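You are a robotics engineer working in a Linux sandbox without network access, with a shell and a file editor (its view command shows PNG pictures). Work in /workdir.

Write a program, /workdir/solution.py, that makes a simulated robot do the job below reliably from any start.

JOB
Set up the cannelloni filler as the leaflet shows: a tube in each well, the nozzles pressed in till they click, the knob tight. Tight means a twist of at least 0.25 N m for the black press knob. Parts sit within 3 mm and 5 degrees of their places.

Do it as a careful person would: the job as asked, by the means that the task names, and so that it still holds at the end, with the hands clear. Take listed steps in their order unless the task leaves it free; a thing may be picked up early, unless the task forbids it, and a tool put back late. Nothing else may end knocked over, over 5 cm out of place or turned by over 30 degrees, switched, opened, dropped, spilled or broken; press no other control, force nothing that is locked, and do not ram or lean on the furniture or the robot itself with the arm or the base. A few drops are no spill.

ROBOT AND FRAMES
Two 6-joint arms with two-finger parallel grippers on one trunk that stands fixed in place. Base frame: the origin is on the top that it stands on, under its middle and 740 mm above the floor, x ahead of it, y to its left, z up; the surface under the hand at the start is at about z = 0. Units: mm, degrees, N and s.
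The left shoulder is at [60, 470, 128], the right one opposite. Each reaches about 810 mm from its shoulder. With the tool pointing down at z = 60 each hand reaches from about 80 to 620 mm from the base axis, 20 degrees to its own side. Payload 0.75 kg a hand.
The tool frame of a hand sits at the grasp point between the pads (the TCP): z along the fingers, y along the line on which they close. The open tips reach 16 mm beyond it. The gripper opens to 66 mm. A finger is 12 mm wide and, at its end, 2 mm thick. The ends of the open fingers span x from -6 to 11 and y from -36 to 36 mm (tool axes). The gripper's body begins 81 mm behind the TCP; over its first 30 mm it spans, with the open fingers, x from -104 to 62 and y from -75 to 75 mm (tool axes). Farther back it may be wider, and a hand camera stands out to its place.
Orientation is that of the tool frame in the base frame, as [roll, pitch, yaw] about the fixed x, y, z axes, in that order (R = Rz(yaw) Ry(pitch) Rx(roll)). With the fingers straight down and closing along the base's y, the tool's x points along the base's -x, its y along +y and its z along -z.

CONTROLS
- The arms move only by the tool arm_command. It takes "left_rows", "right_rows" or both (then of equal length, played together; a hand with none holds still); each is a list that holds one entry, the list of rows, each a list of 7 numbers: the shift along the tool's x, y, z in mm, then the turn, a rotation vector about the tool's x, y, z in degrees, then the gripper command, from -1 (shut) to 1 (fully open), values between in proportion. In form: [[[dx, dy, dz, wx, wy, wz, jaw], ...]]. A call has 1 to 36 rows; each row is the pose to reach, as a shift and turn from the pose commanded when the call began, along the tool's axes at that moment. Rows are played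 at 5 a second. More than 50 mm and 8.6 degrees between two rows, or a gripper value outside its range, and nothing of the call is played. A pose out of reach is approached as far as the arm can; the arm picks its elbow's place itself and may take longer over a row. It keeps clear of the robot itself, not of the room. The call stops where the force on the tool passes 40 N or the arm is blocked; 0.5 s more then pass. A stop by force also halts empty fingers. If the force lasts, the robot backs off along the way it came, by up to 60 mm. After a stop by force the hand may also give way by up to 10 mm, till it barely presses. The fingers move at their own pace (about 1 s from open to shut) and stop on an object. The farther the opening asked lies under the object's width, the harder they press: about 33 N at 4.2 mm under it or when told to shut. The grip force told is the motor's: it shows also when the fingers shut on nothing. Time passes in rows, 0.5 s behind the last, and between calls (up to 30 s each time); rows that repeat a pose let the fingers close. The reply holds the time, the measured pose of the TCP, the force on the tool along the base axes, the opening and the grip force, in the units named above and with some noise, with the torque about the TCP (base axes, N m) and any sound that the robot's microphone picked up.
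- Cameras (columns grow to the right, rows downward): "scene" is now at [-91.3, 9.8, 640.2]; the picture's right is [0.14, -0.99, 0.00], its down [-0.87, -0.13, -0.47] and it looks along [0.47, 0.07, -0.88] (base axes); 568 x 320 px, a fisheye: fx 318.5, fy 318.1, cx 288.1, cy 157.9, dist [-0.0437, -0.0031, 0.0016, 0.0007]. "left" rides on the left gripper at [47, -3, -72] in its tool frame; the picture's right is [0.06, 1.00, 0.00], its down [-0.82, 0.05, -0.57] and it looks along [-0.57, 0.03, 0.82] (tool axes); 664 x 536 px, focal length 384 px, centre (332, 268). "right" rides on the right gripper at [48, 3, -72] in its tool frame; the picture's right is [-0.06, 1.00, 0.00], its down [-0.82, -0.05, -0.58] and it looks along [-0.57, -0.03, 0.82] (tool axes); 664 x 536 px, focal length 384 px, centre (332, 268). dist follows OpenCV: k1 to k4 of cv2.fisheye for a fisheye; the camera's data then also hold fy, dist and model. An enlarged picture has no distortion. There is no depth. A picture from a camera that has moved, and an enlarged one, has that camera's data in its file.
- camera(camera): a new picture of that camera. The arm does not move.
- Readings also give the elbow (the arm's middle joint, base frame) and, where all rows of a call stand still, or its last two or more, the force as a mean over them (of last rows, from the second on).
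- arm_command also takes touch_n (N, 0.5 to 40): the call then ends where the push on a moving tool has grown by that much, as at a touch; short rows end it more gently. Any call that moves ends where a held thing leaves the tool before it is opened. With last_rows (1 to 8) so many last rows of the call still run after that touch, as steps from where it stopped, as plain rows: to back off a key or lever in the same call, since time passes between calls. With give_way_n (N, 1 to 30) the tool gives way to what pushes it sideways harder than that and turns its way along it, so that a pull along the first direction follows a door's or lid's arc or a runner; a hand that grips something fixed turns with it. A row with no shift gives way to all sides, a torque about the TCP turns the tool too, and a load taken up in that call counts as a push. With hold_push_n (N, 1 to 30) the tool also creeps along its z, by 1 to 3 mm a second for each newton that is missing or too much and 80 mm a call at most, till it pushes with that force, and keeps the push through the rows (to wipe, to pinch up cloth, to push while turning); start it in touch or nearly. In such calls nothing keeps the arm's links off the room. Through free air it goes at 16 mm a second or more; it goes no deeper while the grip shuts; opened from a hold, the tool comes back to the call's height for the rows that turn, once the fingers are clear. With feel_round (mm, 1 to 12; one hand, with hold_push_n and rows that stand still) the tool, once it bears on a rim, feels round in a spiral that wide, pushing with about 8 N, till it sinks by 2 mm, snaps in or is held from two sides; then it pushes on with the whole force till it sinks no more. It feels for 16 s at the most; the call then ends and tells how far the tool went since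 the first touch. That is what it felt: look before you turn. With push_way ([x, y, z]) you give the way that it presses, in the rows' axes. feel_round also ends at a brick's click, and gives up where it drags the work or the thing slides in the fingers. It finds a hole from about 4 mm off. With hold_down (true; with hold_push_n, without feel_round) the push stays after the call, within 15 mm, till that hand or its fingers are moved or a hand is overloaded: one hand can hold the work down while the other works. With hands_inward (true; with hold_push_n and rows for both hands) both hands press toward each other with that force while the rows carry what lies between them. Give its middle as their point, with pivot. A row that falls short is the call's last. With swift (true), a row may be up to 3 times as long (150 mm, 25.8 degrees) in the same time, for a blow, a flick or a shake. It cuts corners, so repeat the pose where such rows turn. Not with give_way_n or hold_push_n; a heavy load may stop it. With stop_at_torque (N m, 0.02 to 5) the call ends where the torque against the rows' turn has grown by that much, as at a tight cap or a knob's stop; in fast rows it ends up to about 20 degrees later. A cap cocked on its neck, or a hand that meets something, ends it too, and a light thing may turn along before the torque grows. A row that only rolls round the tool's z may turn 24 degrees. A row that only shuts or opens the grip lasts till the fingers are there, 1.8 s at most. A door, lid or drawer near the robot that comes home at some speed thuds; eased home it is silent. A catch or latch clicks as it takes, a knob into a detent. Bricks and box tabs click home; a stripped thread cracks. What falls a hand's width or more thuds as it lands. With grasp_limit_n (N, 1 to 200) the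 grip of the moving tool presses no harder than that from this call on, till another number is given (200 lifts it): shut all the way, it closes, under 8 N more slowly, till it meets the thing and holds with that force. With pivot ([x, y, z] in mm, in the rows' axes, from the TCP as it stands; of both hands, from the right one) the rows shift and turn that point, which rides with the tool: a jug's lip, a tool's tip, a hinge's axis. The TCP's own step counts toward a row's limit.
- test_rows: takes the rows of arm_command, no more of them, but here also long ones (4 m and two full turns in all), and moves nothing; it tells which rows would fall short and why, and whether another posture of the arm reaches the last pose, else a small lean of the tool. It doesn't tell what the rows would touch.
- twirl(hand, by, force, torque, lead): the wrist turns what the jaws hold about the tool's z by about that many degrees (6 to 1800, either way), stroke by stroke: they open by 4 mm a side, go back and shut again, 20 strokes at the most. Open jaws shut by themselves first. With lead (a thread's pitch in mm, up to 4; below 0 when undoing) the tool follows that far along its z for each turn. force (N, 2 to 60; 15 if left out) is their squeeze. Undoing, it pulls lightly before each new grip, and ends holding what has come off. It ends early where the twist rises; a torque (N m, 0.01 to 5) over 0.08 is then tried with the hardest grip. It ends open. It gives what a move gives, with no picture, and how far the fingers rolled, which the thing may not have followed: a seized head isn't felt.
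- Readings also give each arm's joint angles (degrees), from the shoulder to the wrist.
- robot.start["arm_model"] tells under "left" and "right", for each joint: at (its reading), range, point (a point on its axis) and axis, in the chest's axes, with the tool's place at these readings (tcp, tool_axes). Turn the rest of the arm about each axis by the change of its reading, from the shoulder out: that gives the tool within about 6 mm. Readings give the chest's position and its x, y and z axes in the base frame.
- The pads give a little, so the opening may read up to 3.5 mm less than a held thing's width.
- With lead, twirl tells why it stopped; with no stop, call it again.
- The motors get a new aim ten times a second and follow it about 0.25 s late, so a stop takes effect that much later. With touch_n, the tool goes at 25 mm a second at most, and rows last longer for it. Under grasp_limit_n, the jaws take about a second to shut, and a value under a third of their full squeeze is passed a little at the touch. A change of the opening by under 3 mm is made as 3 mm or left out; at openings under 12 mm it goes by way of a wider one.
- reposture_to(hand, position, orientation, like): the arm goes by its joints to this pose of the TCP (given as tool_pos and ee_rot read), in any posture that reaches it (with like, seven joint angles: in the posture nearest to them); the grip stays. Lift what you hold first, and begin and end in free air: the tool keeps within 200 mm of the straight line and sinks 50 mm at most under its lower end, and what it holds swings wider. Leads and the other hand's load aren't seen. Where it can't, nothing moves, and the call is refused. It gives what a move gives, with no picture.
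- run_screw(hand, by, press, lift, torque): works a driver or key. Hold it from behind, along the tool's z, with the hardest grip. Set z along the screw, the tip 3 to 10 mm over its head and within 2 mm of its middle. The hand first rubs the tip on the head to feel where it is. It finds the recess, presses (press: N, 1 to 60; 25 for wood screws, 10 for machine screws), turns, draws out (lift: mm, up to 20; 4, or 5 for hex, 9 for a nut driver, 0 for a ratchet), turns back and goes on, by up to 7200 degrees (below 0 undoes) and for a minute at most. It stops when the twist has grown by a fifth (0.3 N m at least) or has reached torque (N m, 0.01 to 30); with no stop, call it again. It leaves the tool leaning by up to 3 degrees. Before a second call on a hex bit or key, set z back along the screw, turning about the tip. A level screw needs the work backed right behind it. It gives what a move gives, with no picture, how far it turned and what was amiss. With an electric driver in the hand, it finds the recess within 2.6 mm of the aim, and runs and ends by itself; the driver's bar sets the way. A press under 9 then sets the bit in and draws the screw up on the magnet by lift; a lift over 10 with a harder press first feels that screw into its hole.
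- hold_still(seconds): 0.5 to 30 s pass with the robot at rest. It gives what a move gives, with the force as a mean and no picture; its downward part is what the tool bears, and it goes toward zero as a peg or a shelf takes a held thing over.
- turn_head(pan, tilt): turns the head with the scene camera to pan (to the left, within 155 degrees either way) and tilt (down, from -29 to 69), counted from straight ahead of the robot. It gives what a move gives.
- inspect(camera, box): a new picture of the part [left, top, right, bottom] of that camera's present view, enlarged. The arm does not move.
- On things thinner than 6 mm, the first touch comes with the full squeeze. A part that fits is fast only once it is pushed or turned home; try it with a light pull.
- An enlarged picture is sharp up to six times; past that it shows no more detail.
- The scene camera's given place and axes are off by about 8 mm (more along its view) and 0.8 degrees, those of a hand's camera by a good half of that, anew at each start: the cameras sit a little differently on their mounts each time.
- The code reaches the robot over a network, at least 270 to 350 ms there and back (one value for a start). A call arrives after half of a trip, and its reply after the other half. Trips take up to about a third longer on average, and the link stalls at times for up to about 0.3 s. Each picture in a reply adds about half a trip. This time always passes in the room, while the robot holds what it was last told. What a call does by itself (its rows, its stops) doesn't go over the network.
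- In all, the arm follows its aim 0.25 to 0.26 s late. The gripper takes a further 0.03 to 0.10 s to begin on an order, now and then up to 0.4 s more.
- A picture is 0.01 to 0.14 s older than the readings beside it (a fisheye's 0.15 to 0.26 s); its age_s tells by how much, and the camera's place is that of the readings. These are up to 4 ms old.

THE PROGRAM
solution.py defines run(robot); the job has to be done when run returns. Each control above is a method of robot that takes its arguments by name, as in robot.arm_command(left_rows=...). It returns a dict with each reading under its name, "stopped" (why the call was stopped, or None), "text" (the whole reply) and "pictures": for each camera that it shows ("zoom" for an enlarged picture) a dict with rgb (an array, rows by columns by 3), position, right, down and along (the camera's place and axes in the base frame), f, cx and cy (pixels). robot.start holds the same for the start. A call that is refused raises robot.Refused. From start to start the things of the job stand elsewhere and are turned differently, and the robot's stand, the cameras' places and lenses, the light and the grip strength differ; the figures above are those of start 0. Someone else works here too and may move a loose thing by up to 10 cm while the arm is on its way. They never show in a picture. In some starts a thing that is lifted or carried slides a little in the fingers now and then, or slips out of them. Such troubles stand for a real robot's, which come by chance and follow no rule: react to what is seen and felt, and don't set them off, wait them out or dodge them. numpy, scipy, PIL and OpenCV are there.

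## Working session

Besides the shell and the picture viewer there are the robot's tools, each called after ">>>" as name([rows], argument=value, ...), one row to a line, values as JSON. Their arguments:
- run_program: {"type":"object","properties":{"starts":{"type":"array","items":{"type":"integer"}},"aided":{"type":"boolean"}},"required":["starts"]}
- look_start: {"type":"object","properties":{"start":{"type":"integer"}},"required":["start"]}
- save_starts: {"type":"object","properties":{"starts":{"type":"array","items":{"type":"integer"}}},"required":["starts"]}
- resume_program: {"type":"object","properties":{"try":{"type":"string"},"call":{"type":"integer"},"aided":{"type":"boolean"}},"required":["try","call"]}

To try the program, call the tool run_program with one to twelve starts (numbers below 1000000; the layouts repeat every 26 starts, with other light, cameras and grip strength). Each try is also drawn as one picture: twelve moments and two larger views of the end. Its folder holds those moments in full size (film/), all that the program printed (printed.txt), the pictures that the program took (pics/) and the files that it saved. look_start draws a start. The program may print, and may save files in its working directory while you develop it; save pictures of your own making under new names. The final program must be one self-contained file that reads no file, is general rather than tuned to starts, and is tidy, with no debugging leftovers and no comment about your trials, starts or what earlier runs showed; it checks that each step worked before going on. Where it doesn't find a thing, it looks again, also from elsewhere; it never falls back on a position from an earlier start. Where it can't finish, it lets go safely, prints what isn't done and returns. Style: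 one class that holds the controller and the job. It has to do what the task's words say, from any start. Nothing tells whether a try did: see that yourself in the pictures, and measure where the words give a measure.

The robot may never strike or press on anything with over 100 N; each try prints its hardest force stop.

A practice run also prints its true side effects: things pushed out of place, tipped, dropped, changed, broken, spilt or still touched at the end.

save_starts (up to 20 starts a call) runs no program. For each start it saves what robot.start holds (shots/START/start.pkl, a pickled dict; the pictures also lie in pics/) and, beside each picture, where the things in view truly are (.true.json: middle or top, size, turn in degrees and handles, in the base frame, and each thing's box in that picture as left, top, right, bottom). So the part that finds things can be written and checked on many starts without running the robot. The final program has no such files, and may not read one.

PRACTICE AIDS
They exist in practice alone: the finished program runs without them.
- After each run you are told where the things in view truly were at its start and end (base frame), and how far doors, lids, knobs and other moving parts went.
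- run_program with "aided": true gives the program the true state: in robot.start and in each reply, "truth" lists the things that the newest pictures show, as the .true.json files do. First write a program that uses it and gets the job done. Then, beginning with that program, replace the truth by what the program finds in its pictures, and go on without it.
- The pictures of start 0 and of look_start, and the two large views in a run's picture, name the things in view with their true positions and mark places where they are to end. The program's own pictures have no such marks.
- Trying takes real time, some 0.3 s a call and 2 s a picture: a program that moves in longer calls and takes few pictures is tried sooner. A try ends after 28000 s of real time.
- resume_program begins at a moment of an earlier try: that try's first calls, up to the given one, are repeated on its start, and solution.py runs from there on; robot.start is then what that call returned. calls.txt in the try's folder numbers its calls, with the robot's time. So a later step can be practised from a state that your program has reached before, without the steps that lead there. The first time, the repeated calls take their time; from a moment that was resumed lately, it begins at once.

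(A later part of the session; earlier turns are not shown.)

>>> run_program(starts=[212,213,214,215,216,217,218,219,220,221,222,223])

```text
start 212: the program ran to its end; ended at 1228 s after 523 calls; force stops 0; side effects: none; picture: runs/054_start212/film.png
truly, at the start (base frame, mm): cannelloni tube middle [128.0, 173.0, 45.0], turned -30.0 degrees; cannelloni tube middle [397.0, 416.0, 45.0], turned 9.0 degrees; cannelloni tube middle [191.0, 478.0, 45.0], turned 30.0 degrees; cannelloni tube middle [216.0, 388.0, 45.0], turned 91.0 degrees; cannelloni tube middle [447.0, 135.0, 45.0], turned 174.0 degrees; cannelloni tube middle [194.0, 229.0, 45.0], turned -132.0 degrees; black spacer sleeve middle [265.0, 400.0, 48.0], turned -96.0 degrees; white nozzle disc middle [445.0, 245.0, 15.0], turned -90.0 degrees; clear barrel middle [295.0, -464.0, 28.0], turned -41.0 degrees; blue piston middle [431.0, -262.0, 20.0], turned -74.0 degrees; red nozzle middle [177.0, 130.0, 10.0], turned -107.0 degrees; red nozzle middle [135.0, -184.0, 10.0], turned -95.0 degrees; red nozzle middle [386.0, -126.0, 10.0], turned -98.0 degrees; red nozzle middle [157.0, -107.0, 10.0], turned -55.0 degrees; red nozzle middle [459.0, 51.0, 10.0], turned 149.0 degrees; red nozzle middle [500.0, -57.0, 10.0], turned 98.0 degrees
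truly, at the end (base frame, mm): cannelloni tube middle [282.0, 35.0, 59.0], turned 177.0 degrees; cannelloni tube middle [280.0, -15.0, 59.0], turned -8.0 degrees; white nozzle disc middle [325.0, 11.0, 125.0], turned -90.0 degrees; clear barrel middle [325.0, 11.0, 145.0], turned -154.0 degrees; blue piston middle [324.0, 11.0, 160.0], turned 77.0 degrees; red nozzle middle [368.0, 35.0, 111.0], turned 71.0 degrees; red nozzle middle [282.0, 36.0, 111.0], turned 161.0 degrees; red nozzle middle [368.0, -15.0, 111.0], turned -8.0 degrees; red nozzle middle [282.0, -14.0, 111.0], turned -176.0 degrees; red nozzle middle [325.0, -39.0, 111.0], turned -89.0 degrees; black press knob middle [325.0, 11.0, 189.0], turned 136.0 degrees; nozzle block middle [265.0, -190.0, 17.0], turned -90.0 degrees
The filler is set up.

start 213: the program ran to its end; ended at 1299 s after 585 calls; force stops 0; side effects: none; picture: runs/054_start213/film.png
truly, at the start (base frame, mm): cannelloni tube middle [308.0, 113.0, 45.0], turned 180.0 degrees; cannelloni tube middle [166.0, 31.0, 45.0], turned -140.0 degrees; cannelloni tube middle [177.0, -53.0, 45.0], turned -126.0 degrees; cannelloni tube middle [216.0, 121.0, 45.0], turned -170.0 degrees; cannelloni tube middle [402.0, 308.0, 45.0], turned 1.0 degrees; cannelloni tube middle [144.0, 161.0, 45.0], turned -41.0 degrees; black spacer sleeve middle [502.0, 308.0, 48.0], turned 63.0 degrees; white nozzle disc middle [421.0, 172.0, 15.0], turned -92.0 degrees; clear barrel middle [430.0, -573.0, 28.0], turned 74.0 degrees; blue piston middle [412.0, -295.0, 20.0], turned -66.0 degrees; red nozzle middle [79.0, -320.0, 10.0], turned 126.0 degrees; red nozzle middle [93.0, -260.0, 10.0], turned -129.0 degrees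; red nozzle middle [172.0, -153.0, 10.0], turned -35.0 degrees; red nozzle middle [387.0, 38.0, 10.0], turned -13.0 degrees; red nozzle middle [145.0, -317.0, 10.0], turned 100.0 degrees; red nozzle middle [154.0, -229.0, 10.0], turned 148.0 degrees
truly, at the end (base frame, mm): cannelloni tube middle [281.0, -114.0, 59.0], turned -90.0 degrees; cannelloni tube middle [282.0, -66.0, 59.0], turned -141.0 degrees; cannelloni tube middle [327.0, -40.0, 59.0], turned 19.0 degrees; white nozzle disc middle [325.0, -91.0, 125.0], turned 151.0 degrees; clear barrel middle [325.0, -90.0, 145.0], turned -130.0 degrees; blue piston middle [324.0, -90.0, 160.0], turned -86.0 degrees; red nozzle middle [324.0, -41.0, 111.0], turned 92.0 degrees; red nozzle middle [368.0, -65.0, 111.0], turned 52.0 degrees; red nozzle middle [368.0, -115.0, 111.0], turned -30.0 degrees; red nozzle middle [282.0, -116.0, 111.0], turned -126.0 degrees; red nozzle middle [281.0, -66.0, 111.0], turned -33.0 degrees; red nozzle middle [325.0, -141.0, 111.0], turned -74.0 degrees; black press knob middle [325.0, -90.0, 189.0], turned -75.0 degrees; nozzle block middle [265.0, -290.0, 17.0], turned -90.0 degrees; filler foot middle [325.0, -90.0, 99.0], turned -90.0 degrees
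Setback: the right arm was stopped: stopped in row 10 (right hand): the held thing left the tool; the commanded pose is now the measured one.
Setback: the right arm was stopped: stopped in row 6 (right hand): the held thing left the tool; the commanded pose is now the measured one.
The filler is set up.

start 214: the program ran to its end; ended at 1195 s after 515 calls; force stops 0; side effects: none; picture: runs/054_start214/film.png
truly, at the start (base frame, mm): cannelloni tube middle [245.0, 228.0, 45.0], turned -26.0 degrees; cannelloni tube middle [115.0, -116.0, 45.0], turned 5.0 degrees; cannelloni tube middle [249.0, 293.0, 45.0], turned -150.0 degrees; cannelloni tube middle [378.0, 56.0, 45.0], turned 100.0 degrees; cannelloni tube middle [299.0, 114.0, 45.0], turned -50.0 degrees; cannelloni tube middle [490.0, -4.0, 45.0], turned 131.0 degrees; black spacer sleeve middle [418.0, 125.0, 48.0], turned -109.0 degrees; white nozzle disc middle [492.0, 279.0, 15.0], turned -7.0 degrees; clear barrel middle [320.0, -525.0, 28.0], turned -163.0 degrees; blue piston middle [443.0, -277.0, 20.0], turned 77.0 degrees; red nozzle middle [85.0, -247.0, 10.0], turned -164.0 degrees; red nozzle middle [259.0, 48.0, 10.0], turned -26.0 degrees; red nozzle middle [189.0, -114.0, 10.0], turned -172.0 degrees; red nozzle middle [463.0, -104.0, 10.0], turned 148.0 degrees; red nozzle middle [136.0, -332.0, 10.0], turned -161.0 degrees; red nozzle middle [469.0, -442.0, 10.0], turned 31.0 degrees
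truly, at the end (base frame, mm): cannelloni tube middle [282.0, -66.0, 59.0], turned 12.0 degrees; cannelloni tube middle [367.0, -115.0, 59.0], turned 0.0 degrees; cannelloni tube middle [281.0, -116.0, 59.0], turned -41.0 degrees; cannelloni tube middle [370.0, -66.0, 59.0], turned -14.0 degrees; cannelloni tube middle [325.0, -41.0, 59.0], turned 55.0 degrees; white nozzle disc middle [325.0, -91.0, 125.0], turned 29.0 degrees; clear barrel middle [325.0, -90.0, 145.0], turned 74.0 degrees; blue piston middle [324.0, -90.0, 160.0], turned 59.0 degrees; red nozzle middle [325.0, -141.0, 111.0], turned -51.0 degrees; red nozzle middle [368.0, -116.0, 111.0], turned -50.0 degrees; red nozzle middle [369.0, -66.0, 111.0], turned 73.0 degrees; red nozzle middle [326.0, -41.0, 111.0], turned 116.0 degrees; red nozzle middle [282.0, -115.0, 111.0], turned -155.0 degrees; red nozzle middle [282.0, -65.0, 111.0], turned 134.0 degrees; black press knob middle [325.0, -91.0, 189.0], turned -117.0 degrees; nozzle block middle [265.0, -290.0, 17.0], turned -90.0 degrees
Setback: the piston is not where it was.
The filler is set up.

start 215: the program ran to its end; ended at 1287 s after 554 calls; force stops 0; side effects: none; picture: runs/054_start215/film.png
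truly, at the start (base frame, mm): cannelloni tube middle [370.0, 54.0, 45.0], turned 155.0 degrees; cannelloni tube middle [200.0, 58.0, 45.0], turned -161.0 degrees; cannelloni tube middle [176.0, 325.0, 45.0], turned -84.0 degrees; cannelloni tube middle [214.0, 276.0, 45.0], turned 113.0 degrees; cannelloni tube middle [406.0, 280.0, 45.0], turned -42.0 degrees; cannelloni tube middle [197.0, 225.0, 45.0], turned -160.0 degrees; black spacer sleeve middle [438.0, 106.0, 48.0], turned 65.0 degrees; white nozzle disc middle [560.0, 250.0, 15.0], turned -78.0 degrees; clear barrel middle [341.0, -482.0, 28.0], turned -34.0 degrees; blue piston middle [444.0, -290.0, 20.0], turned -85.0 degrees; red nozzle middle [466.0, -49.0, 10.0], turned -43.0 degrees; red nozzle middle [69.0, -326.0, 10.0], turned 37.0 degrees; red nozzle middle [508.0, -467.0, 10.0], turned 93.0 degrees; red nozzle middle [479.0, -153.0, 10.0], turned 116.0 degrees; red nozzle middle [196.0, -127.0, 10.0], turned 8.0 degrees; red nozzle middle [264.0, 49.0, 10.0], turned 178.0 degrees
truly, at the end (base frame, mm): cannelloni tube middle [369.0, -116.0, 59.0], turned -125.0 degrees; cannelloni tube middle [325.0, -41.0, 59.0], turned 12.0 degrees; cannelloni tube middle [282.0, -116.0, 59.0], turned -126.0 degrees; cannelloni tube middle [282.0, -66.0, 59.0], turned -100.0 degrees; white nozzle disc middle [325.0, -90.0, 125.0], turned -151.0 degrees; clear barrel middle [325.0, -89.0, 145.0], turned -151.0 degrees; blue piston middle [325.0, -90.0, 160.0], turned -85.0 degrees; red nozzle middle [369.0, -66.0, 111.0], turned 53.0 degrees; red nozzle middle [282.0, -65.0, 111.0], turned 147.0 degrees; red nozzle middle [325.0, -140.0, 111.0], turned -69.0 degrees; red nozzle middle [282.0,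 -115.0, 111.0], turned -150.0 degrees; red nozzle middle [368.0, -116.0, 111.0], turned -41.0 degrees; red nozzle middle [326.0, -40.0, 111.0], turned 69.0 degrees; black press knob middle [325.0, -90.0, 189.0], turned -30.0 degrees; nozzle block middle [265.0, -290.0, 17.0], turned -90.0 degrees; filler foot middle [325.0, -90.0, 99.0], turned -90.0 degrees
The filler is set up.

start 216: the program ran to its end; ended at 1273 s after 557 calls; force stops 0; side effects: none; picture: runs/054_start216/film.png
truly, at the start (base frame, mm): cannelloni tube middle [355.0, 375.0, 45.0], turned 64.0 degrees; cannelloni tube middle [412.0, 474.0, 45.0], turned 98.0 degrees; cannelloni tube middle [44.0, 236.0, 45.0], turned 160.0 degrees; cannelloni tube middle [266.0, 426.0, 45.0], turned 133.0 degrees; cannelloni tube middle [272.0, 140.0, 45.0], turned 142.0 degrees; cannelloni tube middle [455.0, 375.0, 45.0], turned -23.0 degrees; black spacer sleeve middle [272.0, 190.0, 48.0], turned -96.0 degrees; white nozzle disc middle [433.0, 234.0, 15.0], turned -91.0 degrees; clear barrel middle [236.0, -397.0, 28.0], turned 17.0 degrees; blue piston middle [443.0, -174.0, 20.0], turned -91.0 degrees; red nozzle middle [124.0, -31.0, 10.0], turned -172.0 degrees; red nozzle middle [484.0, 14.0, 10.0], turned 76.0 degrees; red nozzle middle [480.0, -293.0, 10.0], turned -7.0 degrees; red nozzle middle [168.0, -126.0, 10.0], turned -67.0 degrees; red nozzle middle [390.0, -298.0, 10.0], turned -110.0 degrees; red nozzle middle [378.0, -383.0, 10.0], turned -161.0 degrees
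truly, at the end (base frame, mm): cannelloni tube middle [281.0, 35.0, 59.0], turned -50.0 degrees; cannelloni tube middle [282.0, -16.0, 59.0], turned -16.0 degrees; white nozzle disc middle [325.0, 10.0, 125.0], turned -90.0 degrees; clear barrel middle [326.0, 11.0, 145.0], turned -79.0 degrees; blue piston middle [325.0, 11.0, 160.0], turned -166.0 degrees; red nozzle middle [282.0, 35.0, 111.0], turned 155.0 degrees; red nozzle middle [325.0, 60.0, 111.0], turned 43.0 degrees; red nozzle middle [325.0, -40.0, 111.0], turned -71.0 degrees; red nozzle middle [369.0, 35.0, 111.0], turned 27.0 degrees; red nozzle middle [369.0, -15.0, 111.0], turned -47.0 degrees; red nozzle middle [282.0, -15.0, 111.0], turned -148.0 degrees; black press knob middle [325.0, 10.0, 189.0], turned -14.0 degrees; nozzle block middle [265.0, -190.0, 17.0], turned -90.0 degrees
The filler is set up.

start 217: the program ran to its end; ended at 1220 s after 549 calls; force stops 0; side effects: none; picture: runs/054_start217/film.png
truly, at the start (base frame, mm): cannelloni tube middle [149.0, 290.0, 45.0], turned 4.0 degrees; cannelloni tube middle [355.0, 120.0, 45.0], turned 91.0 degrees; cannelloni tube middle [208.0, 383.0, 45.0], turned 158.0 degrees; cannelloni tube middle [74.0, 313.0, 45.0], turned -174.0 degrees; cannelloni tube middle [306.0, 125.0, 45.0], turned 43.0 degrees; cannelloni tube middle [82.0, 12.0, 45.0], turned -153.0 degrees; black spacer sleeve middle [148.0, 146.0, 48.0], turned 107.0 degrees; white nozzle disc middle [407.0, 322.0, 15.0], turned -156.0 degrees; clear barrel middle [251.0, -502.0, 28.0], turned -43.0 degrees; blue piston middle [384.0, -247.0, 20.0], turned -88.0 degrees; red nozzle middle [36.0, -303.0, 10.0], turned -146.0 degrees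; red nozzle middle [245.0, -363.0, 10.0], turned -58.0 degrees; red nozzle middle [118.0, -350.0, 10.0], turned -55.0 degrees; red nozzle middle [89.0, -100.0, 10.0], turned -106.0 degrees; red nozzle middle [431.0, -5.0, 10.0], turned -97.0 degrees; red nozzle middle [288.0, -227.0, 10.0], turned -88.0 degrees
truly, at the end (base frame, mm): cannelloni tube middle [232.0, -16.0, 59.0], turned 95.0 degrees; cannelloni tube middle [317.0, -15.0, 59.0], turned 107.0 degrees; cannelloni tube middle [275.0, 10.0, 59.0], turned -59.0 degrees; cannelloni tube middle [231.0, -66.0, 59.0], turned 73.0 degrees; white nozzle disc middle [275.0, -41.0, 125.0], turned -150.0 degrees; clear barrel middle [275.0, -39.0, 145.0], turned -158.0 degrees; blue piston middle [275.0, -40.0, 160.0], turned -98.0 degrees; red nozzle middle [275.0, -91.0, 111.0], turned -60.0 degrees; red nozzle middle [232.0, -65.0, 111.0], turned -136.0 degrees; red nozzle middle [318.0, -66.0, 111.0], turned -55.0 degrees; red nozzle middle [319.0, -16.0, 111.0], turned -35.0 degrees; red nozzle middle [275.0, 9.0, 111.0], turned 68.0 degrees; red nozzle middle [232.0, -15.0, 111.0], turned 139.0 degrees; black press knob middle [275.0, -40.0, 189.0], turned -90.0 degrees; nozzle block middle [215.0, -240.0, 17.0], turned -90.0 degrees
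Setback: the piston is not where it was.
The filler is set up.

start 218: the program ran to its end; ended at 1165 s after 501 calls; force stops 0; side effects: none; picture: runs/054_start218/film.png
truly, at the start (base frame, mm): cannelloni tube middle [250.0, 121.0, 45.0], turned 70.0 degrees; cannelloni tube middle [408.0, 51.0, 45.0], turned -21.0 degrees; cannelloni tube middle [387.0, 353.0, 45.0], turned 83.0 degrees; cannelloni tube middle [258.0, 182.0, 45.0], turned 24.0 degrees; cannelloni tube middle [449.0, -20.0, 45.0], turned 12.0 degrees; cannelloni tube middle [110.0, 86.0, 45.0], turned 10.0 degrees; black spacer sleeve middle [167.0, -179.0, 48.0], turned 132.0 degrees; white nozzle disc middle [416.0, 210.0, 15.0], turned 15.0 degrees; clear barrel middle [236.0, -539.0, 28.0], turned 89.0 degrees; blue piston middle [446.0, -273.0, 20.0], turned -96.0 degrees; red nozzle middle [301.0, -409.0, 10.0], turned -47.0 degrees; red nozzle middle [271.0, 33.0, 10.0], turned -9.0 degrees; red nozzle middle [16.0, -249.0, 10.0], turned -111.0 degrees; red nozzle middle [147.0, -251.0, 10.0], turned 140.0 degrees; red nozzle middle [334.0, -254.0, 10.0], turned 114.0 degrees; red nozzle middle [112.0, -128.0, 10.0], turned 171.0 degrees
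truly, at the end (base frame, mm): cannelloni tube middle [282.0, -114.0, 59.0], turned -15.0 degrees; cannelloni tube middle [281.0, -66.0, 59.0], turned 48.0 degrees; cannelloni tube middle [324.0, -41.0, 59.0], turned 82.0 degrees; white nozzle disc middle [325.0, -90.0, 125.0], turned -90.0 degrees; clear barrel middle [325.0, -89.0, 145.0], turned 26.0 degrees; blue piston middle [325.0, -90.0, 160.0], turned -103.0 degrees; red nozzle middle [325.0, -40.0, 111.0], turned 149.0 degrees; red nozzle middle [368.0, -115.0, 111.0], turned -64.0 degrees; red nozzle middle [325.0, -140.0, 111.0], turned -82.0 degrees; red nozzle middle [368.0, -65.0, 111.0], turned 77.0 degrees; red nozzle middle [281.0, -115.0, 111.0], turned -167.0 degrees; red nozzle middle [282.0, -65.0, 111.0], turned 155.0 degrees; black press knob middle [325.0, -90.0, 189.0], turned -23.0 degrees; nozzle block middle [265.0, -290.0, 17.0], turned -90.0 degrees; filler foot middle [325.0, -90.0, 99.0], turned -90.0 degrees
Setback: the barrel is not where it was.
The filler is set up.

start 219: the program ran to its end; ended at 1293 s after 569 calls; force stops 0; side effects: none; picture: runs/054_start219/film.png
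truly, at the start (base frame, mm): cannelloni tube middle [395.0, 92.0, 45.0], turned 134.0 degrees; cannelloni tube middle [248.0, 336.0, 45.0], turned -177.0 degrees; cannelloni tube middle [84.0, 318.0, 45.0], turned -72.0 degrees; cannelloni tube middle [335.0, 344.0, 45.0], turned -42.0 degrees; cannelloni tube middle [262.0, 159.0, 45.0], turned -154.0 degrees; cannelloni tube middle [71.0, 165.0, 45.0], turned 177.0 degrees; black spacer sleeve middle [128.0, 194.0, 48.0], turned -10.0 degrees; white nozzle disc middle [458.0, 248.0, 15.0], turned -2.0 degrees; clear barrel middle [242.0, -520.0, 28.0], turned 111.0 degrees; blue piston middle [406.0, -271.0, 20.0], turned -97.0 degrees; red nozzle middle [360.0, -488.0, 10.0], turned -173.0 degrees; red nozzle middle [467.0, -112.0, 10.0], turned -52.0 degrees; red nozzle middle [95.0, -285.0, 10.0], turned 81.0 degrees; red nozzle middle [135.0, -47.0, 10.0], turned 155.0 degrees; red nozzle middle [420.0, -557.0, 10.0], turned -115.0 degrees; red nozzle middle [574.0, -361.0, 10.0], turned -32.0 degrees
truly, at the end (base frame, mm): cannelloni tube middle [282.0, -116.0, 59.0], turned -72.0 degrees; cannelloni tube middle [325.0, -40.0, 59.0], turned 61.0 degrees; cannelloni tube middle [282.0, -64.0, 59.0], turned -123.0 degrees; white nozzle disc middle [324.0, -90.0, 125.0], turned -90.0 degrees; clear barrel middle [324.0, -89.0, 145.0], turned -33.0 degrees; blue piston middle [325.0, -90.0, 160.0], turned 122.0 degrees; red nozzle middle [368.0, -115.0, 111.0], turned -46.0 degrees; red nozzle middle [281.0, -65.0, 113.0], turned 125.0 degrees; red nozzle middle [324.0, -40.0, 111.0], turned 92.0 degrees; red nozzle middle [368.0, -65.0, 111.0], turned 70.0 degrees; red nozzle middle [324.0, -140.0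, 111.0], turned -62.0 degrees; red nozzle middle [281.0, -115.0, 111.0], turned -143.0 degrees; black press knob middle [325.0, -90.0, 189.0], turned -118.0 degrees; nozzle block middle [265.0, -290.0, 17.0], turned -90.0 degrees; filler foot middle [325.0, -90.0, 99.0], turned -90.0 degrees
Setback: the barrel is not where it was.
Setback: the right arm was stopped: stopped in row 6 (right hand): the held thing left the tool; the commanded pose is now the measured one.
The filler is set up.

start 220: the program ran to its end; ended at 1287 s after 564 calls; force stops 0; side effects: none; picture: runs/054_start220/film.png
truly, at the start (base frame, mm): cannelloni tube middle [175.0, 151.0, 45.0], turned 114.0 degrees; cannelloni tube middle [269.0, 71.0, 45.0], turned -174.0 degrees; cannelloni tube middle [244.0, 225.0, 45.0], turned -79.0 degrees; cannelloni tube middle [118.0, 355.0, 45.0], turned 170.0 degrees; cannelloni tube middle [104.0, 39.0, 45.0], turned -144.0 degrees; cannelloni tube middle [328.0, 135.0, 45.0], turned -163.0 degrees; black spacer sleeve middle [312.0, 240.0, 48.0], turned -135.0 degrees; white nozzle disc middle [482.0, 258.0, 15.0], turned 9.0 degrees; clear barrel middle [250.0, -526.0, 28.0], turned -63.0 degrees; blue piston middle [405.0, -292.0, 20.0], turned -90.0 degrees; red nozzle middle [102.0, -167.0, 10.0], turned -60.0 degrees; red nozzle middle [204.0, 35.0, 10.0], turned 111.0 degrees; red nozzle middle [56.0, -333.0, 10.0], turned -168.0 degrees; red nozzle middle [189.0, -326.0, 10.0], turned 96.0 degrees; red nozzle middle [114.0, -280.0, 10.0], turned -168.0 degrees; red nozzle middle [84.0, -107.0, 10.0], turned 7.0 degrees
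truly, at the end (base frame, mm): cannelloni tube middle [233.0, -115.0, 59.0], turned -138.0 degrees; cannelloni tube middle [275.0, -139.0, 59.0], turned -158.0 degrees; cannelloni tube middle [318.0, -66.0, 59.0], turned -62.0 degrees; cannelloni tube middle [233.0, -66.0, 59.0], turned 14.0 degrees; cannelloni tube middle [319.0, -115.0, 59.0], turned -159.0 degrees; cannelloni tube middle [274.0, -41.0, 59.0], turned -149.0 degrees; black spacer sleeve middle [274.0, -91.0, 62.0], turned -59.0 degrees; white nozzle disc middle [275.0, -90.0, 125.0], turned -90.0 degrees; clear barrel middle [275.0, -89.0, 145.0], turned -140.0 degrees; blue piston middle [274.0, -90.0, 160.0], turned -100.0 degrees; red nozzle middle [275.0, -40.0, 111.0], turned 60.0 degrees; red nozzle middle [318.0, -115.0, 111.0], turned -34.0 degrees; red nozzle middle [232.0, -115.0, 111.0], turned -125.0 degrees; red nozzle middle [318.0, -65.0, 111.0], turned 98.0 degrees; red nozzle middle [275.0, -140.0, 111.0], turned -76.0 degrees; red nozzle middle [232.0, -65.0, 111.0], turned 119.0 degrees
Setback: the disc is not where it was.
The filler is set up.

start 221: the program ran to its end; ended at 1276 s after 561 calls; force stops 0; side effects: none; picture: runs/054_start221/film.png
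truly, at the start (base frame, mm): cannelloni tube middle [314.0, 340.0, 45.0], turned -168.0 degrees; cannelloni tube middle [144.0, 81.0, 45.0], turned -29.0 degrees; cannelloni tube middle [116.0, 273.0, 45.0], turned 80.0 degrees; cannelloni tube middle [109.0, 17.0, 45.0], turned -93.0 degrees; cannelloni tube middle [437.0, 387.0, 45.0], turned -78.0 degrees; cannelloni tube middle [74.0, 322.0, 45.0], turned -88.0 degrees; black spacer sleeve middle [335.0, 209.0, 48.0], turned -102.0 degrees; white nozzle disc middle [445.0, 245.0, 15.0], turned -90.0 degrees; clear barrel middle [302.0, -385.0, 28.0], turned -90.0 degrees; blue piston middle [435.0, -215.0, 20.0], turned -88.0 degrees; red nozzle middle [252.0, 137.0, 10.0], turned 12.0 degrees; red nozzle middle [120.0, -165.0, 10.0], turned -158.0 degrees; red nozzle middle [175.0, -85.0, 10.0], turned -21.0 degrees; red nozzle middle [466.0, -64.0, 10.0], turned -146.0 degrees; red nozzle middle [425.0, -332.0, 10.0], turned 45.0 degrees; red nozzle middle [115.0, -286.0, 10.0], turned -99.0 degrees
truly, at the end (base frame, mm): cannelloni tube middle [280.0, -15.0, 59.0], turned -115.0 degrees; cannelloni tube middle [324.0, -39.0, 59.0], turned -152.0 degrees; cannelloni tube middle [282.0, 35.0, 59.0], turned 114.0 degrees; white nozzle disc middle [325.0, 10.0, 125.0], turned -90.0 degrees; clear barrel middle [325.0, 9.0, 145.0], turned 65.0 degrees; blue piston middle [325.0, 10.0, 160.0], turned -107.0 degrees; red nozzle middle [325.0, -40.0, 111.0], turned -66.0 degrees; red nozzle middle [368.0, -15.0, 111.0], turned -43.0 degrees; red nozzle middle [282.0, -15.0, 111.0], turned -151.0 degrees; red nozzle middle [282.0, 35.0, 111.0], turned -168.0 degrees; red nozzle middle [368.0, 35.0, 111.0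], turned 87.0 degrees; black press knob middle [325.0, 10.0, 189.0], turned -66.0 degrees; nozzle block middle [265.0, -190.0, 17.0], turned -90.0 degrees
Setback: the right arm was stopped: stopped in row 6 (right hand): the held thing left the tool; the commanded pose is now the measured one.
The filler is set up.

start 222: the program ran to its end; ended at 1257 s after 567 calls; force stops 1, the hardest at 45 N; side effects: none; picture: runs/054_start222/film.png
truly, at the start (base frame, mm): cannelloni tube middle [268.0, 307.0, 45.0], turned 111.0 degrees; cannelloni tube middle [470.0, 155.0, 45.0], turned 54.0 degrees; cannelloni tube middle [121.0, 323.0, 45.0], turned -128.0 degrees; cannelloni tube middle [267.0, 366.0, 45.0], turned 97.0 degrees; cannelloni tube middle [141.0, 117.0, 45.0], turned -23.0 degrees; cannelloni tube middle [330.0, 337.0, 45.0], turned 103.0 degrees; black spacer sleeve middle [352.0, 405.0, 48.0], turned -169.0 degrees; white nozzle disc middle [482.0, 327.0, 15.0], turned 83.0 degrees; clear barrel middle [305.0, -439.0, 28.0], turned -88.0 degrees; blue piston middle [435.0, -170.0, 20.0], turned -88.0 degrees; red nozzle middle [87.0, -228.0, 10.0], turned -115.0 degrees; red nozzle middle [154.0, -128.0, 10.0], turned 33.0 degrees; red nozzle middle [339.0, -282.0, 10.0], turned -1.0 degrees; red nozzle middle [161.0, 1.0, 10.0], turned 103.0 degrees; red nozzle middle [223.0, -294.0, 10.0], turned -165.0 degrees; red nozzle middle [437.0, -454.0, 10.0], turned 174.0 degrees
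truly, at the end (base frame, mm): cannelloni tube middle [282.0, -14.0, 59.0], turned 0.0 degrees; cannelloni tube middle [368.0, -15.0, 59.0], turned -32.0 degrees; cannelloni tube middle [281.0, 34.0, 59.0], turned -147.0 degrees; cannelloni tube middle [368.0, 35.0, 59.0], turned -18.0 degrees; cannelloni tube middle [325.0, -41.0, 59.0], turned -119.0 degrees; black spacer sleeve middle [325.0, 9.0, 62.0], turned 96.0 degrees; white nozzle disc middle [325.0, 11.0, 125.0], turned 31.0 degrees; clear barrel middle [325.0, 11.0, 145.0], turned 161.0 degrees; blue piston middle [325.0, 11.0, 160.0], turned 27.0 degrees; red nozzle middle [324.0, 61.0, 111.0], turned 72.0 degrees; red nozzle middle [282.0, -15.0, 111.0], turned -145.0 degrees; red nozzle middle [368.0, 36.0, 111.0], turned 52.0 degrees; red nozzle middle [326.0, -39.0, 111.0], turned -56.0 degrees; red nozzle middle [281.0, 35.0, 111.0], turned 139.0 degrees; red nozzle middle [369.0, -14.0, 111.0], turned -45.0 degrees; black press knob middle [325.0, 10.0, 189.0], turned 58.0 degrees
Setback: the left arm was stopped: stopped in row 9 (left hand): the force on the tool passed its limit at 45 N (the readings are from after the stop); the commanded pose is now the measured one.
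The filler is set up.

start 223: the program ran to its end; ended at 1394 s after 566 calls; force stops 0; side effects: none; picture: runs/054_start223/film.png
truly, at the start (base frame, mm): cannelloni tube middle [289.0, 311.0, 45.0], turned -30.0 degrees; cannelloni tube middle [162.0, 207.0, 45.0], turned -174.0 degrees; cannelloni tube middle [171.0, 279.0, 45.0], turned -161.0 degrees; cannelloni tube middle [227.0, 231.0, 45.0], turned -113.0 degrees; cannelloni tube middle [239.0, 440.0, 45.0], turned 12.0 degrees; cannelloni tube middle [294.0, 185.0, 45.0], turned 23.0 degrees; black spacer sleeve middle [346.0, 421.0, 48.0], turned -89.0 degrees; white nozzle disc middle [445.0, 295.0, 15.0], turned -90.0 degrees; clear barrel middle [381.0, -361.0, 28.0], turned 95.0 degrees; blue piston middle [429.0, -152.0, 20.0], turned -9.0 degrees; red nozzle middle [272.0, -264.0, 10.0], turned -71.0 degrees; red nozzle middle [151.0, 46.0, 10.0], turned 161.0 degrees; red nozzle middle [90.0, -105.0, 10.0], turned 52.0 degrees; red nozzle middle [97.0, -208.0, 10.0], turned 31.0 degrees; red nozzle middle [476.0, 50.0, 10.0], turned -133.0 degrees; red nozzle middle [162.0, -46.0, 10.0], turned -60.0 degrees
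truly, at the end (base frame, mm): cannelloni tube middle [324.0, 10.0, 59.0], turned -66.0 degrees; cannelloni tube middle [282.0, 86.0, 59.0], turned -25.0 degrees; cannelloni tube middle [282.0, 35.0, 59.0], turned 179.0 degrees; white nozzle disc middle [324.0, 61.0, 125.0], turned -88.0 degrees; clear barrel middle [325.0, 61.0, 145.0], turned 76.0 degrees; blue piston middle [324.0, 60.0, 160.0], turned 67.0 degrees; red nozzle middle [325.0, 11.0, 111.0], turned -65.0 degrees; red nozzle middle [281.0, 35.0, 111.0], turned 171.0 degrees; red nozzle middle [368.0, 37.0, 111.0], turned -39.0 degrees; black press knob middle [324.0, 61.0, 189.0], turned -4.0 degrees; nozzle block middle [265.0, -140.0, 17.0], turned -90.0 degrees
Setback: the barrel is not where it was.
The filler is set up.
```

```bash
cd /workdir && ls runs/054_start219 runs/054_start219/pics | head -30; cat runs/054_start219/printed.txt; for s in $(seq 212 223); do echo $s clicks $(grep -ci "click" runs/054_start$s/calls.txt); done; for s in $(seq 200 211); do echo $s clicks $(grep -ci "click" runs/052_start$s/calls.txt); done; head -5 runs/054_start219/calls.txt; grep -n -i "click\|thud\|sound" runs/054_start219/calls.txt | cut -c1-300
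```

```text
runs/054_start219:
calls.txt
film
film.png
pics
printed.txt
solution.py

runs/054_start219/pics:
000_left.json
000_left.png
000_right.json
000_right.png
000_scene.json
000_scene.png
007_zoom.json
007_zoom.png
008_zoom.json
008_zoom.png
009_zoom.json
009_zoom.png
012_left.json
012_left.png
017_left.json
017_left.png
020_left.json
020_left.png
022_left.json
022_left.png
027_left.json
Setback: the barrel is not where it was.
Setback: the right arm was stopped: stopped in row 6 (right hand): the held thing left the tool; the commanded pose is now the measured one.
The filler is set up.
212 clicks 0
213 clicks 0
214 clicks 0
215 clicks 0
216 clicks 0
217 clicks 0
218 clicks 0
219 clicks 0
220 clicks 0
221 clicks 0
222 clicks 0
223 clicks 0
200 clicks 0
201 clicks 0
202 clicks 0
203 clicks 0
204 clicks 0
205 clicks 0
206 clicks 0
207 clicks 0
208 clicks 0
209 clicks 0
210 clicks 0
211 clicks 0
1 3.3 s arm_command
2 4.3 s reposture_to
3 6.8 s arm_command
4 7.8 s reposture_to
5 9.2 s turn_head
```

```bash
cd /workdir && grep -n "    def " solution.py; ls dev; cat dev/build.sh
```

```text
117:    def energy(q):
209:        def put(points):
442:        def slopes(axes, origin):
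670:    def __init__(self, robot):
692:    def reading(self, arm):
698:    def joints(self, arm):
701:    def tool(self, arm, q=None):
704:    def solve(self, arm, tool, least=0.0):
707:    def width(self, arm):
712:    def order_for(self, arm, q, way):
717:    def guess_order(self, arm):
722:    def restate_order(self, arm):
730:    def trim(self, arm):
735:    def relax(self, arm):
740:    def send(self, arm, orders, **options):
769:    def holds(self, arm, thing):
773:    def follow(self, arm, waypoints, pace, **options):
793:    def glide(self, arm, tool, pace=12.0, **options):
799:    def slopes(self, arm, point, q):
804:    def nudge(self, arm, point, target, pace=4.0, **options):
813:    def wiggle(self, arm, point, size=3.5):
821:    def push(self, arm, point, force, rest):
826:    def settle(self, arm, point, target, across, along):
835:    def set_jaws(self, arm, opening, **options):
841:    def robot_parts(self, arms):
848:    def clearance(self, arm, q, opening, loaded=False):
874:    def raised(self, arm, q, height):
880:    def detours(self, arm, start, end):
884:        def stray(q, spread):
894:    def route(self, arm, end, opening):
919:    def travel(self, arm, end, opening=None):
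926:    def cross(self, arm, end, opening=None):
934:    def parked(self, arm):
937:    def park(self, arm):
943:    def missing(self, kind):
946:    def without(self, view, *left_out):
951:    def hand_view(self, arm):
959:    def head_views(self):
973:    def collides(self, shape, pose):
989:    def on_table(self, view, kind, area):
1005:    def seated(self, view, kind):
1013:    def perched(self, view, kind):
1023:    def supports(self):
1026:    def discover(self, views, kinds, area=None, witnesses=()):
1046:    def borne_out(self, views, thing):
1050:    def measure_table(self, views):
1058:    def refit(self, view, thing, spread):
1067:    def shown(self, view, thing):
1071:    def survey(self, views=None):
1082:    def forget(self, thing):
1086:    def disbelieve(self, thing):
1091:    def viewpoints(self, arm, point, ranges, gap):
1101:    def doubts(self, views):
1115:    def search(self, views=None):
1135:    def prospect(self, arm, q, spots, doubt):
1142:    def loose(self, kind):
1147:    def note(self, arm, view, fit, of_base):
1154:    def calibrate(self):
1161:        def adopt(x):
1166:        def misfit(x):
1187:    def calibrate_arm(self, arm):
1216:    def prepare(self):
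1248:    def the(self, kind):
1251:    def seats(self, kind):
1255:    def slots(self, kind):
1262:    def on_filler(self, shape, pose):
1265:    def grips(self, kind, tilts, height=None):
1273:    def effort(self, arm, stages, opening, leeway):
1286:    def dread(self, arm, tools):
1294:    def pick_effort(self, arm, kind, tools, leeway=0.0):
1302:    def catches(self, part, tools):
1309:    def place_effort(self, arm, kind, tools, leeway=0.0):
1315:    def hover(self, kind):
1319:    def stances(self, kind, pose):
1323:    def placements(self, kind):
1336:    def direct_plans(self, kind, pose, placements):
1351:    def free_spots(self, kind, thing):
1367:    def relay_picks(self, thing, leeway=0.0):
1382:    def relay_plan(self, thing, picks, placements):
1402:    def early_plan(self, kind):
1419:    def plan(self, kind):
1430:    def look_round(self, arm, thing):
1450:    def pick(self, plan):
1494:    def lift(self, arm):
1504:    def measure_grip(self, arm, view):
1517:    def measure_anchor(self, view, anchor):
1528:    def measure_disc(self, view, rim=True):
1539:    def skew(self, disc):
1543:    def put(self, arm, slot):
1575:    def best_spin(self, arm, frame, places):
1581:    def lower(self, arm, seat):
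1597:    def is_down(self, arm, seat):
1601:    def press(self, arm, seat, true_seat):
1624:    def square(self, arm):
1633:    def let_go(self, arm):
1639:    def check(self, arm, thing, seat, anchor, slot):
1664:    def lay(self, arm, spots):
1687:    def over_knob(self, arm, knob, rise=0.0, wound=-STROKE / 2):
1696:    def roll(self, arm, angle, step, **options):
1702:    def measure_knob(self, arm, knob):
1714:    def torque(self, arm):
1717:    def wound(self, arm):
1721:    def snug(self, arm):
1733:    def stroke(self, arm):
1749:    def tighten(self):
1775:    def remaining(self, kind):
1778:    def advance(self, kind):
1797:    def back_off(self, arm):
1811:    def empty_hand(self, arm):
1816:    def set_down(self, arm):
1825:    def recover(self):
1833:    def to_do(self):
1837:    def attempt(self, action, *arguments):
1846:    def take(self, step):
1854:    def finish(self):
1864:    def work(self):
__pycache__
barcases.py
barrels.py
bartest.py
base.pkl
basemargin.py
basemargin2.py
build.sh
calib.py
cases.py
casts.py
drift.py
drift2.py
ed.py
edgeon.py
ev.sh
exp_leaf.py
exp_settle.py
final_v1.py
final_v2.py
fing.py
fish.py
fitk.py
geo.py
gripcases.py
heads.py
kin.py
lg.sh
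masks.py
off.py
ov.py
prep.py
replay.py
sheet.py
show.py
skews.py
slides.py
sliptest.py
snap.py
stiff.py
stray.py
sv.py
t.py
t2.py
t21.py
t24.py
t50.py
t50b.py
t50c.py
t50d.py
t82.py
t83.py
tail.py
tk.py
tr2.py
track.py
util.py
v5.pkl
wall.py
wall2.py
windup.py
yaw.py
#!/bin/bash
# build.sh final | dev [run_dir call] ; EXTRA = python appended in dev builds
cd /workdir; cat src/[1-9]_*.py > solution.py
if [ "$1" = dev ]; then cat dev/tail.py >> solution.py
  if [ -n "$2" ]; then echo "RESUME = ('$2', $3)" >> solution.py; else echo "RESUME = None" >> solution.py; fi
  echo "$EXTRA" >> solution.py
fi
python -c "import ast;ast.parse(open('/workdir/solution.py').read())" && wc -l solution.py
```

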